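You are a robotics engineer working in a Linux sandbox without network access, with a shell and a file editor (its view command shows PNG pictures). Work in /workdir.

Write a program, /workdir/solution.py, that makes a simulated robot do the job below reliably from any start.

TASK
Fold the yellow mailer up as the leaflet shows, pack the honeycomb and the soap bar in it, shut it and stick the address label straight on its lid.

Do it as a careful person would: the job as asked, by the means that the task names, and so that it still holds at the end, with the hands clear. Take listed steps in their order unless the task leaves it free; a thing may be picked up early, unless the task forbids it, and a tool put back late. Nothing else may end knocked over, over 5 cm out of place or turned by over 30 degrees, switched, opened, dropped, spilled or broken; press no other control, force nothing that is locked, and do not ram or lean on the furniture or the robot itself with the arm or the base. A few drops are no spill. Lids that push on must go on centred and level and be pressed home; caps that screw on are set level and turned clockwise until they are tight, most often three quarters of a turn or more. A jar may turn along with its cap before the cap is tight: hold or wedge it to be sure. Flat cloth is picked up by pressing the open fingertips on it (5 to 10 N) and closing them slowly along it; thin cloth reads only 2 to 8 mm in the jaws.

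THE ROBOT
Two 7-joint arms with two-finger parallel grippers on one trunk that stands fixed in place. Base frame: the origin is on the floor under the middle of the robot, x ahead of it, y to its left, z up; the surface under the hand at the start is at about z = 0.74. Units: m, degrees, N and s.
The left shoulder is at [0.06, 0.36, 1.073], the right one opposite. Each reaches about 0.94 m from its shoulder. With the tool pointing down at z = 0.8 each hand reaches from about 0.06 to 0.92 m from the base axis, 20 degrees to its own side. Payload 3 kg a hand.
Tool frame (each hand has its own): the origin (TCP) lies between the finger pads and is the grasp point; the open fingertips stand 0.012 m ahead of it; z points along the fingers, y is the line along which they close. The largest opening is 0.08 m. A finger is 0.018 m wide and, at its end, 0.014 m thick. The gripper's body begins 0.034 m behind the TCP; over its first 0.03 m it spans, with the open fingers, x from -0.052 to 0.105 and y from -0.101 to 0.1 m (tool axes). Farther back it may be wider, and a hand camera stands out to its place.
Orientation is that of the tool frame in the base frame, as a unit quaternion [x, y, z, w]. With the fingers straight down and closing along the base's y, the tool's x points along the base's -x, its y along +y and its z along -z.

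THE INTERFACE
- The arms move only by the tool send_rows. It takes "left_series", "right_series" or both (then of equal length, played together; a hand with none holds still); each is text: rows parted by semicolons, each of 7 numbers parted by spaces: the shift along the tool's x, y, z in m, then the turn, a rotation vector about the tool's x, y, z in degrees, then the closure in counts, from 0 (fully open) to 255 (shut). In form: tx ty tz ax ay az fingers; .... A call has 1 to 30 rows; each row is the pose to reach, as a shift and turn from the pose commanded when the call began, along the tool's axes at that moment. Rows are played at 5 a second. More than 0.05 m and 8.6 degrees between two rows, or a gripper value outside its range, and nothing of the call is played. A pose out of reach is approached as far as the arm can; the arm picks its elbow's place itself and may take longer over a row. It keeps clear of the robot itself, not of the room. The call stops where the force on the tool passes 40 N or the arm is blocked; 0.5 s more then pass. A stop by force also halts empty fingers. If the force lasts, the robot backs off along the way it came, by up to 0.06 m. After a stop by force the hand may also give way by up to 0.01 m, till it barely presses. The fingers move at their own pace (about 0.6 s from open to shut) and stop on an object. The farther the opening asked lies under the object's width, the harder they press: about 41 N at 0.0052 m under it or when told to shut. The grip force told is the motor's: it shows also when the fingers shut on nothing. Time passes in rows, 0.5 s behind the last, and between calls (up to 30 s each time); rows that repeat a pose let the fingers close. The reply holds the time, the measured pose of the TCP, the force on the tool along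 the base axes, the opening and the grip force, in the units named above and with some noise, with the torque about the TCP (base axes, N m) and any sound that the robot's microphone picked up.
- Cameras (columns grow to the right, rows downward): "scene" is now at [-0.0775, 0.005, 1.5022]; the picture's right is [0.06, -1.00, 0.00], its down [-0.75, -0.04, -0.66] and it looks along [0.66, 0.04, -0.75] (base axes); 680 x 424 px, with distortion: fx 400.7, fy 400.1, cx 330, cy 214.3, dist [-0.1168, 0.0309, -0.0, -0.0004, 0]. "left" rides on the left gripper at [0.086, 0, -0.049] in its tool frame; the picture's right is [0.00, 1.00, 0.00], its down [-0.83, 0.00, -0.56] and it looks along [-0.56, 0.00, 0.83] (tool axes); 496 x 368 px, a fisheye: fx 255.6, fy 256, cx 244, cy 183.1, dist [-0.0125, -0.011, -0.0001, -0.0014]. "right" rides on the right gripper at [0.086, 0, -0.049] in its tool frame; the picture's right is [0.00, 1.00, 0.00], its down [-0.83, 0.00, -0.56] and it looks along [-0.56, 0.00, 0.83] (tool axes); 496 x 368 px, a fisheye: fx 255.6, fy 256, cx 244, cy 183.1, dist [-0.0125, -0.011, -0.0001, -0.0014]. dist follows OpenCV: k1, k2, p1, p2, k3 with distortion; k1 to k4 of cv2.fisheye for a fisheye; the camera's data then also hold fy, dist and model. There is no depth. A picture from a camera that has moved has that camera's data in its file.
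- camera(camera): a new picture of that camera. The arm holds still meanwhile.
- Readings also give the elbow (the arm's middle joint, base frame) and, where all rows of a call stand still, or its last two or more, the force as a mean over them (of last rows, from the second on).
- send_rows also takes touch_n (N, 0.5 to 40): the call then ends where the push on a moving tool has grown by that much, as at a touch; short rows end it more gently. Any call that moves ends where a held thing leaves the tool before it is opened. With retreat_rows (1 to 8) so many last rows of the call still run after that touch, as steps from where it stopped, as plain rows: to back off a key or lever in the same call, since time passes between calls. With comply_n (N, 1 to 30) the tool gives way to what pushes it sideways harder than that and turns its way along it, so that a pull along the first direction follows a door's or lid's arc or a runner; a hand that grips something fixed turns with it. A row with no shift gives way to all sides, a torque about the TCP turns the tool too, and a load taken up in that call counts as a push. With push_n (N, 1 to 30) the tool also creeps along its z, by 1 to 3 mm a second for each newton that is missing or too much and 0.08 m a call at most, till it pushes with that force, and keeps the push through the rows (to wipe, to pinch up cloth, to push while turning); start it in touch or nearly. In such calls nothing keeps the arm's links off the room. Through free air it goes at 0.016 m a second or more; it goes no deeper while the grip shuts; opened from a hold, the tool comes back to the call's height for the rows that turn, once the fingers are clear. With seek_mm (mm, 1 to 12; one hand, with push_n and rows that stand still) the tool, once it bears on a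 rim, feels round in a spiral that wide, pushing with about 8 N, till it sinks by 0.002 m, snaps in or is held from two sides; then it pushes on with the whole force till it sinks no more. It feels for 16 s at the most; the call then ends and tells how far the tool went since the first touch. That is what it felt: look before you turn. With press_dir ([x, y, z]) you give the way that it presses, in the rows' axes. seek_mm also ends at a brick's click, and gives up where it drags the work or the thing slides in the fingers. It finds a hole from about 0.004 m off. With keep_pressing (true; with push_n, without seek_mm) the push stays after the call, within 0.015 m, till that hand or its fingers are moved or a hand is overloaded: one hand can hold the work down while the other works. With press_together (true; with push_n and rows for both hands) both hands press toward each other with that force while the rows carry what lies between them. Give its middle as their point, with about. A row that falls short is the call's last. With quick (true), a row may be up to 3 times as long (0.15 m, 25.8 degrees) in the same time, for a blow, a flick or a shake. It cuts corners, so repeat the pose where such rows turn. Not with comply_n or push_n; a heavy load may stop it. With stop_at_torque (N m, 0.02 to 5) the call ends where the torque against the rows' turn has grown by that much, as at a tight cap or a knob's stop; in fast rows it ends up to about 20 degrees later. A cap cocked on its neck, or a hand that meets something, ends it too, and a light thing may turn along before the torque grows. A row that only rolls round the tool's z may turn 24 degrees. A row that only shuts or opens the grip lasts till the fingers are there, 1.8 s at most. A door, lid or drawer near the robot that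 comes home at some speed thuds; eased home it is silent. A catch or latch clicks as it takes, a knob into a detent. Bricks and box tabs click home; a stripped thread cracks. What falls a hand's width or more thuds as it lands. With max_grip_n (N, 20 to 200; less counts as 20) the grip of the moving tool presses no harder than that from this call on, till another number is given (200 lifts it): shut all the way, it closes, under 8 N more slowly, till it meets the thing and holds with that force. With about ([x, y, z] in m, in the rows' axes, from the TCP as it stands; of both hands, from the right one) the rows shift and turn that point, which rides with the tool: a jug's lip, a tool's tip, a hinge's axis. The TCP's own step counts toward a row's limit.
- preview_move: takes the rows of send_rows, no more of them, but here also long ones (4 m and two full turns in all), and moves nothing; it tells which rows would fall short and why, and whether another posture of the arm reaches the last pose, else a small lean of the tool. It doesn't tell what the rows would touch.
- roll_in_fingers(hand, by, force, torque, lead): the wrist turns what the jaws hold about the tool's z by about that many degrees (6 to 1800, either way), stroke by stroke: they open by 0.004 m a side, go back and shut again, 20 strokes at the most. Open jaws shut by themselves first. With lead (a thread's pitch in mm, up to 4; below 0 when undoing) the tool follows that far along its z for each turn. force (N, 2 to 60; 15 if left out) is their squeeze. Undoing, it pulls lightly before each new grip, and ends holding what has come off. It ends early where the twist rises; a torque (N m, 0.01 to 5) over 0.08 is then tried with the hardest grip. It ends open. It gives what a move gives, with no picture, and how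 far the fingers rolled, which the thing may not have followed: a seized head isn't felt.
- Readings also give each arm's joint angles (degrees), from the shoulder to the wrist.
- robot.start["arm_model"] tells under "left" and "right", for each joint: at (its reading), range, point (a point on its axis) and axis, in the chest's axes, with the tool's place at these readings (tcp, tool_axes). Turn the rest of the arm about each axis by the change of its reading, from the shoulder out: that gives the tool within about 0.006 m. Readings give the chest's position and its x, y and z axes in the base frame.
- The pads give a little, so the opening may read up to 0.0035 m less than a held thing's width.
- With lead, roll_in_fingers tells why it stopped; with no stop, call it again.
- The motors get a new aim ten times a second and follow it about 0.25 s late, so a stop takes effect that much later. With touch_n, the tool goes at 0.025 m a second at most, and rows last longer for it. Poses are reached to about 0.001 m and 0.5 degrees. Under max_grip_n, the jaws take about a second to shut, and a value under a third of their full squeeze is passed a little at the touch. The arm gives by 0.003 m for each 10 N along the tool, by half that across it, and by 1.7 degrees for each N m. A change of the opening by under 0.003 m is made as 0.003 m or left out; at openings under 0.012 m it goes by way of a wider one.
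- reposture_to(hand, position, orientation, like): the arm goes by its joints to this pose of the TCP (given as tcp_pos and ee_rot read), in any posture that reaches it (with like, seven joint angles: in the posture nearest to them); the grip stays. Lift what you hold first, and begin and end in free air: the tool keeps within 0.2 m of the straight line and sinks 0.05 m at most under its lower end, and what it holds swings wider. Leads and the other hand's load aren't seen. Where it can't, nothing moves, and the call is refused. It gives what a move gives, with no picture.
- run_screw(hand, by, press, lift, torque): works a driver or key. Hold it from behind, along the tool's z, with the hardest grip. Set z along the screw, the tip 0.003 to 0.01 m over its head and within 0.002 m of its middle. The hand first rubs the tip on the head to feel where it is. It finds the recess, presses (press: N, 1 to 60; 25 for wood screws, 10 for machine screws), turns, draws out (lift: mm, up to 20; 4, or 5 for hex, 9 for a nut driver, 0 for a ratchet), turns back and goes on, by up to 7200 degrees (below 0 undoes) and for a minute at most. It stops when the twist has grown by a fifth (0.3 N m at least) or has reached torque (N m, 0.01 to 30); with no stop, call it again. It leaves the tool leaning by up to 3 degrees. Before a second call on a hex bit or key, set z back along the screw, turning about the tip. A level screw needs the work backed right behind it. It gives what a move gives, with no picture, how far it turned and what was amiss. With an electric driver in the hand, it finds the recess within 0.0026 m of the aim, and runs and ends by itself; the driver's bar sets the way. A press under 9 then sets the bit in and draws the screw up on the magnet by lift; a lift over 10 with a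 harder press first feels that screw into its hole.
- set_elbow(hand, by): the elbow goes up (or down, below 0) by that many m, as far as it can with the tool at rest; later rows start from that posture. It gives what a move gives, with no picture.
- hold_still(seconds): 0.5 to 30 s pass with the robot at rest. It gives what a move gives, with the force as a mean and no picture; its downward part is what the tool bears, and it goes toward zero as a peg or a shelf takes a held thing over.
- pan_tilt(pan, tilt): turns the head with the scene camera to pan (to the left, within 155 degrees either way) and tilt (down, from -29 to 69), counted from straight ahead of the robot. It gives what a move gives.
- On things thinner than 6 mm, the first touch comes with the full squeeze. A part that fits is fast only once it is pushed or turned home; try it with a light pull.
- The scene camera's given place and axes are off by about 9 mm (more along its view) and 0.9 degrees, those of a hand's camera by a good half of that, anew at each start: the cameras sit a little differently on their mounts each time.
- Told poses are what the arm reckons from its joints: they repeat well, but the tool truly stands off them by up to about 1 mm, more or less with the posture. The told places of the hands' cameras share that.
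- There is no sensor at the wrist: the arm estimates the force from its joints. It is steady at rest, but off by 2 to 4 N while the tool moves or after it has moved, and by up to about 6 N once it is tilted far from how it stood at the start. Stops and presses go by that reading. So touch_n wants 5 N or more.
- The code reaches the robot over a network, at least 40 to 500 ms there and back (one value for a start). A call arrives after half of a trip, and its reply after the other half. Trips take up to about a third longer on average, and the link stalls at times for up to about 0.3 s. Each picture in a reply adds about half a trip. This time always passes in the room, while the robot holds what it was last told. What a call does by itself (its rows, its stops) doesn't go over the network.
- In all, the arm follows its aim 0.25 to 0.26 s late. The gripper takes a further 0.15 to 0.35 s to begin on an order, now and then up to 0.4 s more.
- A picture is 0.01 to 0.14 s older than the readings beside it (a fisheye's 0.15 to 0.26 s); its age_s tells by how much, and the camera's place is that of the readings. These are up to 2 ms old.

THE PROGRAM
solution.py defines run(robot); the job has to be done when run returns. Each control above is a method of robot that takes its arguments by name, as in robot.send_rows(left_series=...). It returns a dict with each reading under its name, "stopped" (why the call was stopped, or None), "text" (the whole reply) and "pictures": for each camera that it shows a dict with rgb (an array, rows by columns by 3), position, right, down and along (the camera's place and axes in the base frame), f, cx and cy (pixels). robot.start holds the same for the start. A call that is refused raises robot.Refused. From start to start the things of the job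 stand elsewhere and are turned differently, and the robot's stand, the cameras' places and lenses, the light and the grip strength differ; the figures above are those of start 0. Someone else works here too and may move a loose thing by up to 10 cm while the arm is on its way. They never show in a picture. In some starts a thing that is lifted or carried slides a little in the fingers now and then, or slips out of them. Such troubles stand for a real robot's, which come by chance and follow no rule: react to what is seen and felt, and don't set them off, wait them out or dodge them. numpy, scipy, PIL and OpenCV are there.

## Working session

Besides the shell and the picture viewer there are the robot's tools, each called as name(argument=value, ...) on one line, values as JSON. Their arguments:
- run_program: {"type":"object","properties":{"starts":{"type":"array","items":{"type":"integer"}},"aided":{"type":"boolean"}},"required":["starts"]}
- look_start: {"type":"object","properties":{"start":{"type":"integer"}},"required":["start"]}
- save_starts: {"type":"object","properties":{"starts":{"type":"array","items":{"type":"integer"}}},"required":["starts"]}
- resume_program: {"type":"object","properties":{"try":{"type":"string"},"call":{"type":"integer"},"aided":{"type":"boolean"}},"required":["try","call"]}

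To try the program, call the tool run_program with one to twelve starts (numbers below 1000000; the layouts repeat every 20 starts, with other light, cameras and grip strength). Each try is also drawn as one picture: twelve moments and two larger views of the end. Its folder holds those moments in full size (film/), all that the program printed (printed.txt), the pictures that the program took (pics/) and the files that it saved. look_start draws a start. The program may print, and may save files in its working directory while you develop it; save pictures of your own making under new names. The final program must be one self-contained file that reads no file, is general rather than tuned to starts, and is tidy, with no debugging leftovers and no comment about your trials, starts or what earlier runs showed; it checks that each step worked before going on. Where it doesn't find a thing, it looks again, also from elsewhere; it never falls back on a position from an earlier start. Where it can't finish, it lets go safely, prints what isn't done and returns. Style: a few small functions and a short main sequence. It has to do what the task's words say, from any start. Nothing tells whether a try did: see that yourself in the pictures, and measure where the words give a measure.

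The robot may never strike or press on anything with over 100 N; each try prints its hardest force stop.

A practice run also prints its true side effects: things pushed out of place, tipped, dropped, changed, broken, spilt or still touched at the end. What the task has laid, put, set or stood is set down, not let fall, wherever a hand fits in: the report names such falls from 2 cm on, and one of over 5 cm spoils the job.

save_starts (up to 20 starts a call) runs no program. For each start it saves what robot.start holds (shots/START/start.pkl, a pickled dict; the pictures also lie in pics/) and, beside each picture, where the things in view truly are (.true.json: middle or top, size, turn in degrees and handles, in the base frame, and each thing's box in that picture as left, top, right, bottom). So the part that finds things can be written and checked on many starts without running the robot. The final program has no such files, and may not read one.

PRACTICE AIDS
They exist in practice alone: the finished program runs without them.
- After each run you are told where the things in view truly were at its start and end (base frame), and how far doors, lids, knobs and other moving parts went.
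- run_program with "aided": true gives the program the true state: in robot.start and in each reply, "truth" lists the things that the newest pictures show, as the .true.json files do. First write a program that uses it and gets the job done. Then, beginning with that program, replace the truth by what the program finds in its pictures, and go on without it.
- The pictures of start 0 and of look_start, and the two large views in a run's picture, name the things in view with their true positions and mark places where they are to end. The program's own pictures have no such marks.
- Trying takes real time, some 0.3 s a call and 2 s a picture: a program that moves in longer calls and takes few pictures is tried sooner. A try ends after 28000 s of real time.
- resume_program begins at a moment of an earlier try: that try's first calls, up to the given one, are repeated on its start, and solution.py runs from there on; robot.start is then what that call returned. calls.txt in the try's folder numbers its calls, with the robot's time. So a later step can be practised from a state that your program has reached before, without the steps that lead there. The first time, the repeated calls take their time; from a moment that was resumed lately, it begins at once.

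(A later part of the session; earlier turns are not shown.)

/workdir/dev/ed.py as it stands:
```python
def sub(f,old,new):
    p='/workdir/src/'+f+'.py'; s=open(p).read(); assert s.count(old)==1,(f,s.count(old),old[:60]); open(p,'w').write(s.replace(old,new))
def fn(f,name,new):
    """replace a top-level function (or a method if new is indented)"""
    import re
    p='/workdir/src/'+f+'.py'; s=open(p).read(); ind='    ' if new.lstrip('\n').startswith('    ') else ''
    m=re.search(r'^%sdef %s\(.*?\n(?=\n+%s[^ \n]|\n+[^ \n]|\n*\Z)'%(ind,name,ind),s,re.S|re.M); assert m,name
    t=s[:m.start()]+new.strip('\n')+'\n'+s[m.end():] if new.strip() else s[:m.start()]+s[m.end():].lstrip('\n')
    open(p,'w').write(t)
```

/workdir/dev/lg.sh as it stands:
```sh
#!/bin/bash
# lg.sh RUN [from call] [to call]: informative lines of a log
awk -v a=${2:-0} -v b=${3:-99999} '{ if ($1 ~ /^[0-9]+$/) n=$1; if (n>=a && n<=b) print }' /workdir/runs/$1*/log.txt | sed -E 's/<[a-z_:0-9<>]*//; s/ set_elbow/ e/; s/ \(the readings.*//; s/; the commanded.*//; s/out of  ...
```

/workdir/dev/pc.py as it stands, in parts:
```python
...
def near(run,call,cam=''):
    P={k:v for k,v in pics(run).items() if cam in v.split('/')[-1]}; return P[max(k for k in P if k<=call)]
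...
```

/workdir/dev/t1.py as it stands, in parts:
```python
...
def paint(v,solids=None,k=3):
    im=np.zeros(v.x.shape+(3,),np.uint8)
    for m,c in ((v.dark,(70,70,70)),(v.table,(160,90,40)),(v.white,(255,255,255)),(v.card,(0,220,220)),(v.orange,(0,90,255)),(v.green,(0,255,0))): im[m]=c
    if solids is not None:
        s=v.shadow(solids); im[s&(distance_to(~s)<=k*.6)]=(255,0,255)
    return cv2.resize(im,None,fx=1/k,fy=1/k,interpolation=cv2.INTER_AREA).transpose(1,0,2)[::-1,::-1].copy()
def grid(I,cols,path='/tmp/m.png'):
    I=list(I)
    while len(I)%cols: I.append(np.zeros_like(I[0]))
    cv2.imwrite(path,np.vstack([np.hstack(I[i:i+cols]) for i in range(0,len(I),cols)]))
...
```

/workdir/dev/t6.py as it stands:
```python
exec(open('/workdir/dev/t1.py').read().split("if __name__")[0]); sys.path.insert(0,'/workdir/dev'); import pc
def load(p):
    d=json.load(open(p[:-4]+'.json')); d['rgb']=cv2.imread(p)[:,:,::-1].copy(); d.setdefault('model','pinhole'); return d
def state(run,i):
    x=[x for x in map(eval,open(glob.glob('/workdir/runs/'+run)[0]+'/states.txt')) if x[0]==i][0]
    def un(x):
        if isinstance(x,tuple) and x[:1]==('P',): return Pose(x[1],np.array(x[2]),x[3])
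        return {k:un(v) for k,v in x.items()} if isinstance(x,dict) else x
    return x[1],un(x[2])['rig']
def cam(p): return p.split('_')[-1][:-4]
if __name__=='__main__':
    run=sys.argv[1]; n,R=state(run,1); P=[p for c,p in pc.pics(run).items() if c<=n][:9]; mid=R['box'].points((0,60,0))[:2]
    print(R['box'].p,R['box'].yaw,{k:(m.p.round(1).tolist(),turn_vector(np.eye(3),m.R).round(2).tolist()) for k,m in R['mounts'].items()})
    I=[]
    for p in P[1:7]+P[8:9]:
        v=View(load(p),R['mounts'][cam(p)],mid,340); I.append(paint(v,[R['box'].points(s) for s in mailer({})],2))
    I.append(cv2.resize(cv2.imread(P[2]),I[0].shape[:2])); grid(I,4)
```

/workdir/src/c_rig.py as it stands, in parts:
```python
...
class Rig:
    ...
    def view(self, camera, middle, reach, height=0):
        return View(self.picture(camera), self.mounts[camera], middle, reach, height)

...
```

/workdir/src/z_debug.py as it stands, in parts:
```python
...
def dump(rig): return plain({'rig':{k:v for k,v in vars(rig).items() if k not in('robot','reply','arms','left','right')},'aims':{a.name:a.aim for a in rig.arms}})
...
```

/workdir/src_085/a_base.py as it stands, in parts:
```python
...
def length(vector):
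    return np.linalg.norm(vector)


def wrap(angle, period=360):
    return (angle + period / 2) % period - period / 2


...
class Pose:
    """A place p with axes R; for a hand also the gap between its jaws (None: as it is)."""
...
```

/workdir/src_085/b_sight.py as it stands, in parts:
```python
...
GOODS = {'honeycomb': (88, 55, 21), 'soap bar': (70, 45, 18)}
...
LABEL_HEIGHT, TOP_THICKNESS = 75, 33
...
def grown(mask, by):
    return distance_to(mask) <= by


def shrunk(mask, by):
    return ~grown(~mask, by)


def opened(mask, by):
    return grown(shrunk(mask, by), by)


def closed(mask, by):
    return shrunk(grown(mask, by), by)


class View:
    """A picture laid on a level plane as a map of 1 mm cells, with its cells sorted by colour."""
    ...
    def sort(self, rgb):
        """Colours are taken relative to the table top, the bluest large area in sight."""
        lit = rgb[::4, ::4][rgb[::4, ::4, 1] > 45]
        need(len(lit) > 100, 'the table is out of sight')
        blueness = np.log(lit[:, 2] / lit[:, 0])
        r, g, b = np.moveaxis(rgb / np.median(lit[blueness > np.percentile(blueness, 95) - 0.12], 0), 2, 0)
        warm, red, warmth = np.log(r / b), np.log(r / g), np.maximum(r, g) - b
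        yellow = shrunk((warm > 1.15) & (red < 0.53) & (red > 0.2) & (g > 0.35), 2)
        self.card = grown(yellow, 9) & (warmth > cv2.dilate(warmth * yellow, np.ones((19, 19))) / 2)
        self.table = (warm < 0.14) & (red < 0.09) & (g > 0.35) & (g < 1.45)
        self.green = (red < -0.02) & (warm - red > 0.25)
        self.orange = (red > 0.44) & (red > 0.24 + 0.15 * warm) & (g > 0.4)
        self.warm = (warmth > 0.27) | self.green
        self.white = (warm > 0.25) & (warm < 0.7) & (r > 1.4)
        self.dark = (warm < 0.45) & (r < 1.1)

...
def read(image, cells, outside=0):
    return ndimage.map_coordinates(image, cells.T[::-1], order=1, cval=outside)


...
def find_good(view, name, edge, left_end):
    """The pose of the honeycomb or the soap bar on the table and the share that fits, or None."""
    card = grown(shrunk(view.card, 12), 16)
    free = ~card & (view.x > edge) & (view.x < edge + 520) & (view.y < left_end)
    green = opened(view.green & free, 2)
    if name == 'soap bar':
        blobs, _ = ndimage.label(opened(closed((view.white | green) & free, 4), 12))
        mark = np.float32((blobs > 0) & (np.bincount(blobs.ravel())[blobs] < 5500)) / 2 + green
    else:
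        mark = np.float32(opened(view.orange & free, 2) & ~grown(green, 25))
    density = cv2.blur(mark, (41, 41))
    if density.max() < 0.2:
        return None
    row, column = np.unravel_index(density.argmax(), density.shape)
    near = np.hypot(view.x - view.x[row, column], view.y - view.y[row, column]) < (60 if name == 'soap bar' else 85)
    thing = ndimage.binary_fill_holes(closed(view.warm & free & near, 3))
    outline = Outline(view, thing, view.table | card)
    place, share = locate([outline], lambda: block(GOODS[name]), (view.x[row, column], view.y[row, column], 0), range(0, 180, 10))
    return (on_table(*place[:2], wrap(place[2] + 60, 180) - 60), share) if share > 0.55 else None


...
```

```bash
cd /workdir && cat dev/t1.py | head -30; cat > /tmp/a.py <<'E'
import sys
sys.argv=['x']
exec(open('/workdir/dev/t6.py').read().split("\nif __name__")[0])
n,R=state('088_start106',1)
p=pc.near('088_start106',73)
v=View(load(p),R['mounts']['scene'],np.array((R['edge']+280,340)),340,15)
print(R['edge'],R['left_end'])
im=cv2.imread(p)
out=[paint(v,[],1)]
cv2.imwrite('/tmp/m.png',np.hstack([cv2.resize(out[0],(636,636)),cv2.resize(im,(1020,636))]))
E
python3 /tmp/a.py; python3 - <<'E'
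import pickle
for s in (7,3,0,1,2,4,5,6,8,9,10,11,12,13,14,15,16,17,18,19):
    d=pickle.load(open('/workdir/shots/%d/start.pkl'%s,'rb'))
    print(s,[round(x,2) for x in d['left_tcp_pos']],[round(x) for x in d['left_joint angles']],[round(x,2) for x in d['right_tcp_pos']],[round(x) for x in d['right_joint angles']])
E
```

```text
exec(open('/workdir/src/a_base.py').read()); exec(open('/workdir/src/b_sight.py').read())
import pickle,json,glob,time,sys
def paint(v,solids=None,k=3):
    im=np.zeros(v.x.shape+(3,),np.uint8)
    for m,c in ((v.dark,(70,70,70)),(v.table,(160,90,40)),(v.white,(255,255,255)),(v.card,(0,220,220)),(v.orange,(0,90,255)),(v.green,(0,255,0))): im[m]=c
    if solids is not None:
        s=v.shadow(solids); im[s&(distance_to(~s)<=k*.6)]=(255,0,255)
    return cv2.resize(im,None,fx=1/k,fy=1/k,interpolation=cv2.INTER_AREA).transpose(1,0,2)[::-1,::-1].copy()
def grid(I,cols,path='/tmp/m.png'):
    I=list(I)
    while len(I)%cols: I.append(np.zeros_like(I[0]))
    cv2.imwrite(path,np.vstack([np.hstack(I[i:i+cols]) for i in range(0,len(I),cols)]))
if __name__=='__main__':
    I=[]
    for i in range(20):
        st=pickle.load(open('shots/%d/start.pkl'%i,'rb')); T={t['name']:t for t in json.load(open(glob.glob('shots/%d/pics/*scene*.true.json'%i)[0]))['things']}
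        t0=time.time(); v=View(st['pictures']['scene'],Pose(),(600,50),550)
        o=Outline(v,v.card,v.table); x,sh=locate(o,lambda:mailer({}),(600,50,0),range(0,360,10))
        m=T['yellow mailer']; print(i,np.round(x[:2]-np.array(m['centre'][:2])*1000,1),round(wrap(x[2]-m['yaw']),1),round(sh,2),round(time.time()-t0,1))
        I.append(paint(v,[on_table(*x).points(s) for s in mailer({})],3.6))
    grid(I,5)
223 745
7 [0.62, 0.23, 1.02] [8, 7, 5, 117, -1, 56, 13] [0.54, -0.27, 1.01] [6, -5, 4, 134, 0, 51, 10]
3 [0.55, 0.27, 1.01] [4, -4, 6, 132, 0, 52, 10] [0.6, -0.17, 1.04] [15, 6, 5, 116, -1, 58, 20]
0 [0.53, 0.34, 0.99] [1, -8, 1, 140, 0, 47, 2] [0.41, -0.06, 1.06] [31, -14, 10, 136, 3, 59, 39]
1 [0.57, 0.32, 1.0] [4, -1, 1, 131, 0, 50, 5] [0.67, -0.15, 1.06] [15, 17, 5, 97, -2, 65, 20]
2 [0.48, 0.28, 1.04] [4, -19, 6, 143, 2, 55, 9] [0.66, -0.14, 1.05] [16, 17, 5, 98, -2, 65, 21]
4 [0.49, 0.37, 1.05] [-3, -18, 1, 142, 0, 56, -2] [0.48, -0.06, 1.0] [29, 0, 7, 130, 0, 51, 35]
5 [0.65, 0.21, 1.03] [9, 13, 5, 108, -1, 60, 15] [0.56, -0.3, 0.99] [4, -1, 3, 134, 0, 47, 7]
6 [0.39, 0.41, 0.99] [-11, -33, 2, 164, 2, 49, -10] [0.56, -0.03, 1.01] [29, 11, 5, 113, -1, 55, 34]
8 [0.49, 0.29, 1.06] [4, -19, 5, 140, 2, 59, 8] [0.48, -0.07, 1.04] [30, -4, 5, 128, 0, 56, 35]
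9 [0.44, 0.4, 0.98] [-8, -22, 2, 156, 1, 46, -7] [0.48, -0.07, 1.04] [30, -4, 4, 128, 0, 55, 35]
10 [0.41, 0.32, 0.98] [3, -26, 4, 160, 3, 46, 5] [0.49, -0.16, 1.01] [20, -8, 5, 138, 1, 50, 24]
11 [0.42, 0.3, 1.0] [5, -27, 5, 158, 3, 49, 8] [0.54, -0.14, 1.07] [20, -2, 5, 122, 0, 60, 25]
12 [0.46, 0.25, 1.03] [8, -20, 8, 147, 4, 54, 13] [0.62, -0.12, 1.05] [19, 12, 4, 106, -1, 62, 24]
13 [0.49, 0.22, 1.0] [13, -10, 5, 142, 1, 48, 17] [0.57, -0.2, 1.06] [10, -2, 6, 123, 0, 59, 17]
14 [0.56, 0.22, 1.01] [10, -2, 6, 130, 0, 52, 15] [0.6, -0.17, 1.04] [14, 6, 5, 115, -1, 59, 20]
15 [0.58, 0.28, 1.04] [4, -2, 5, 126, 0, 56, 8] [0.53, -0.13, 0.98] [21, 3, 5, 130, 0, 47, 26]
16 [0.57, 0.21, 1.05] [10, -1, 6, 123, 0, 58, 16] [0.54, -0.28, 1.02] [5, -6, 4, 134, 1, 52, 9]
17 [0.54, 0.2, 1.04] [12, -5, 6, 130, 1, 56, 17] [0.66, -0.18, 1.08] [13, 12, 4, 101, -1, 67, 17]
18 [0.43, 0.29, 1.0] [6, -24, 6, 155, 3, 49, 9] [0.54, -0.11, 0.98] [23, 6, 5, 126, -1, 48, 28]
19 [0.6, 0.19, 1.05] [12, 4, 6, 116, 0, 60, 18] [0.57, -0.24, 1.03] [8, -2, 5, 127, 0, 55, 13]
```

View /tmp/m.png

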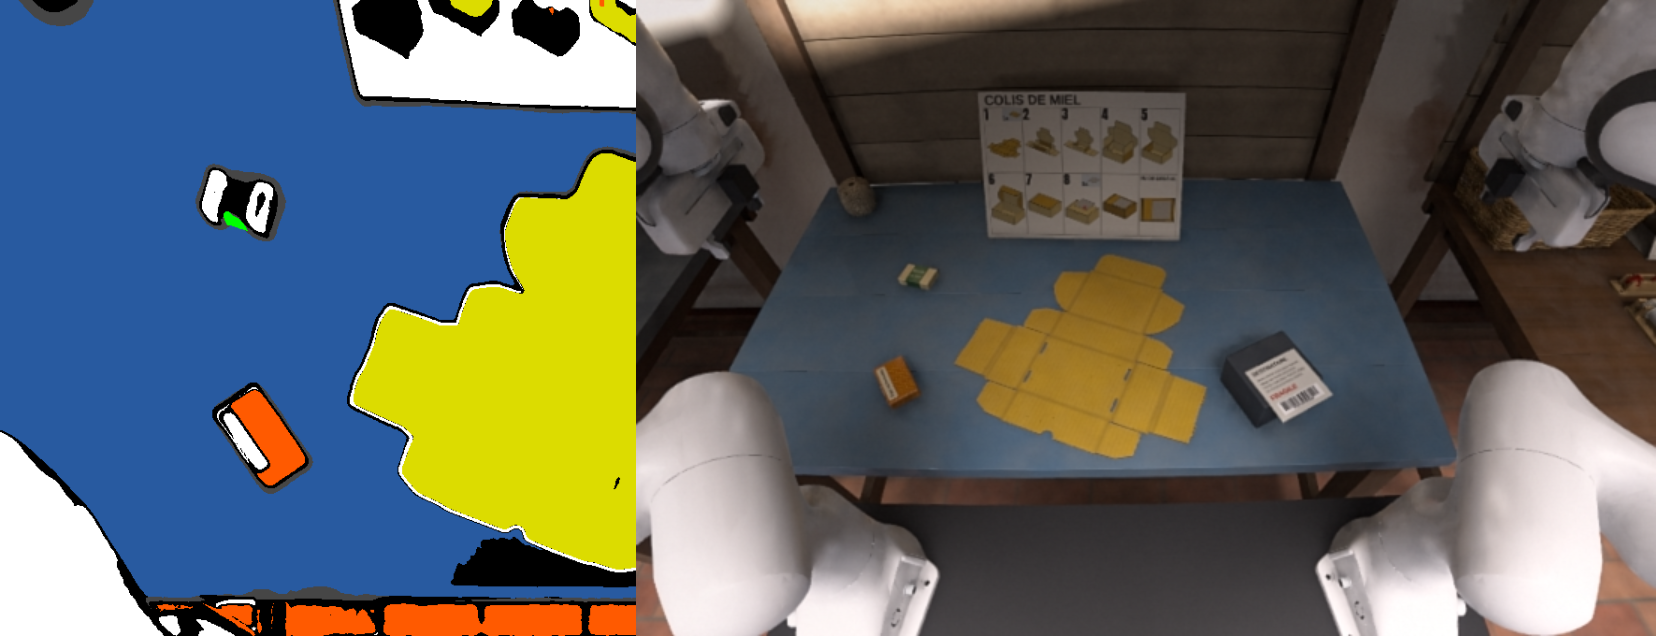

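save_starts(starts=[200,201,202,203,204,205,206,207,208,209,210,211,212,213,214,215,216,217,218,219])

```text
shots/200: start.pkl, pics/000_scene.true.json, pics/000_right.true.json, pics/000_left.true.json
shots/201: start.pkl, pics/000_scene.true.json, pics/000_right.true.json, pics/000_left.true.json
shots/202: start.pkl, pics/000_scene.true.json, pics/000_right.true.json, pics/000_left.true.json
shots/203: start.pkl, pics/000_scene.true.json, pics/000_right.true.json, pics/000_left.true.json
shots/204: start.pkl, pics/000_scene.true.json, pics/000_right.true.json, pics/000_left.true.json
shots/205: start.pkl, pics/000_scene.true.json, pics/000_right.true.json, pics/000_left.true.json
shots/206: start.pkl, pics/000_scene.true.json, pics/000_right.true.json, pics/000_left.true.json
shots/207: start.pkl, pics/000_scene.true.json, pics/000_right.true.json, pics/000_left.true.json
shots/208: start.pkl, pics/000_scene.true.json, pics/000_right.true.json, pics/000_left.true.json
shots/209: start.pkl, pics/000_scene.true.json, pics/000_right.true.json, pics/000_left.true.json
shots/210: start.pkl, pics/000_scene.true.json, pics/000_right.true.json, pics/000_left.true.json
shots/211: start.pkl, pics/000_scene.true.json, pics/000_right.true.json, pics/000_left.true.json
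shots/212: start.pkl, pics/000_scene.true.json, pics/000_right.true.json, pics/000_left.true.json
shots/213: start.pkl, pics/000_scene.true.json, pics/000_right.true.json, pics/000_left.true.json
shots/214: start.pkl, pics/000_scene.true.json, pics/000_right.true.json, pics/000_left.true.json
shots/215: start.pkl, pics/000_scene.true.json, pics/000_right.true.json, pics/000_left.true.json
shots/216: start.pkl, pics/000_scene.true.json, pics/000_right.true.json, pics/000_left.true.json
shots/217: start.pkl, pics/000_scene.true.json, pics/000_right.true.json, pics/000_left.true.json
shots/218: start.pkl, pics/000_scene.true.json, pics/000_right.true.json, pics/000_left.true.json
shots/219: start.pkl, pics/000_scene.true.json, pics/000_right.true.json, pics/000_left.true.json
```

save_starts(starts=[220,221,222,223,224,225,226,227,228,229,230,231,232,233,234,235,236,237,238,239])

```text
shots/220: start.pkl, pics/000_scene.true.json, pics/000_right.true.json, pics/000_left.true.json
shots/221: start.pkl, pics/000_scene.true.json, pics/000_right.true.json, pics/000_left.true.json
shots/222: start.pkl, pics/000_scene.true.json, pics/000_right.true.json, pics/000_left.true.json
shots/223: start.pkl, pics/000_scene.true.json, pics/000_right.true.json, pics/000_left.true.json
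shots/224: start.pkl, pics/000_scene.true.json, pics/000_right.true.json, pics/000_left.true.json
shots/225: start.pkl, pics/000_scene.true.json, pics/000_right.true.json, pics/000_left.true.json
shots/226: start.pkl, pics/000_scene.true.json, pics/000_right.true.json, pics/000_left.true.json
shots/227: start.pkl, pics/000_scene.true.json, pics/000_right.true.json, pics/000_left.true.json
shots/228: start.pkl, pics/000_scene.true.json, pics/000_right.true.json, pics/000_left.true.json
shots/229: start.pkl, pics/000_scene.true.json, pics/000_right.true.json, pics/000_left.true.json
shots/230: start.pkl, pics/000_scene.true.json, pics/000_right.true.json, pics/000_left.true.json
shots/231: start.pkl, pics/000_scene.true.json, pics/000_right.true.json, pics/000_left.true.json
shots/232: start.pkl, pics/000_scene.true.json, pics/000_right.true.json, pics/000_left.true.json
shots/233: start.pkl, pics/000_scene.true.json, pics/000_right.true.json, pics/000_left.true.json
shots/234: start.pkl, pics/000_scene.true.json, pics/000_right.true.json, pics/000_left.true.json
shots/235: start.pkl, pics/000_scene.true.json, pics/000_right.true.json, pics/000_left.true.json
shots/236: start.pkl, pics/000_scene.true.json, pics/000_right.true.json, pics/000_left.true.json
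shots/237: start.pkl, pics/000_scene.true.json, pics/000_right.true.json, pics/000_left.true.json
shots/238: start.pkl, pics/000_scene.true.json, pics/000_right.true.json, pics/000_left.true.json
shots/239: start.pkl, pics/000_scene.true.json, pics/000_right.true.json, pics/000_left.true.json
```

save_starts(starts=[240,241,242,243,244,245,246,247,248,249,250,251,252,253,254,255,256,257,258,259])

```text
shots/240: start.pkl, pics/000_scene.true.json, pics/000_right.true.json, pics/000_left.true.json
shots/241: start.pkl, pics/000_scene.true.json, pics/000_right.true.json, pics/000_left.true.json
shots/242: start.pkl, pics/000_scene.true.json, pics/000_right.true.json, pics/000_left.true.json
shots/243: start.pkl, pics/000_scene.true.json, pics/000_right.true.json, pics/000_left.true.json
shots/244: start.pkl, pics/000_scene.true.json, pics/000_right.true.json, pics/000_left.true.json
shots/245: start.pkl, pics/000_scene.true.json, pics/000_right.true.json, pics/000_left.true.json
shots/246: start.pkl, pics/000_scene.true.json, pics/000_right.true.json, pics/000_left.true.json
shots/247: start.pkl, pics/000_scene.true.json, pics/000_right.true.json, pics/000_left.true.json
shots/248: start.pkl, pics/000_scene.true.json, pics/000_right.true.json, pics/000_left.true.json
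shots/249: start.pkl, pics/000_scene.true.json, pics/000_right.true.json, pics/000_left.true.json
shots/250: start.pkl, pics/000_scene.true.json, pics/000_right.true.json, pics/000_left.true.json
shots/251: start.pkl, pics/000_scene.true.json, pics/000_right.true.json, pics/000_left.true.json
shots/252: start.pkl, pics/000_scene.true.json, pics/000_right.true.json, pics/000_left.true.json
shots/253: start.pkl, pics/000_scene.true.json, pics/000_right.true.json, pics/000_left.true.json
shots/254: start.pkl, pics/000_scene.true.json, pics/000_right.true.json, pics/000_left.true.json
shots/255: start.pkl, pics/000_scene.true.json, pics/000_right.true.json, pics/000_left.true.json
shots/256: start.pkl, pics/000_scene.true.json, pics/000_right.true.json, pics/000_left.true.json
shots/257: start.pkl, pics/000_scene.true.json, pics/000_right.true.json, pics/000_left.true.json
shots/258: start.pkl, pics/000_scene.true.json, pics/000_right.true.json, pics/000_left.true.json
shots/259: start.pkl, pics/000_scene.true.json, pics/000_right.true.json, pics/000_left.true.json
```

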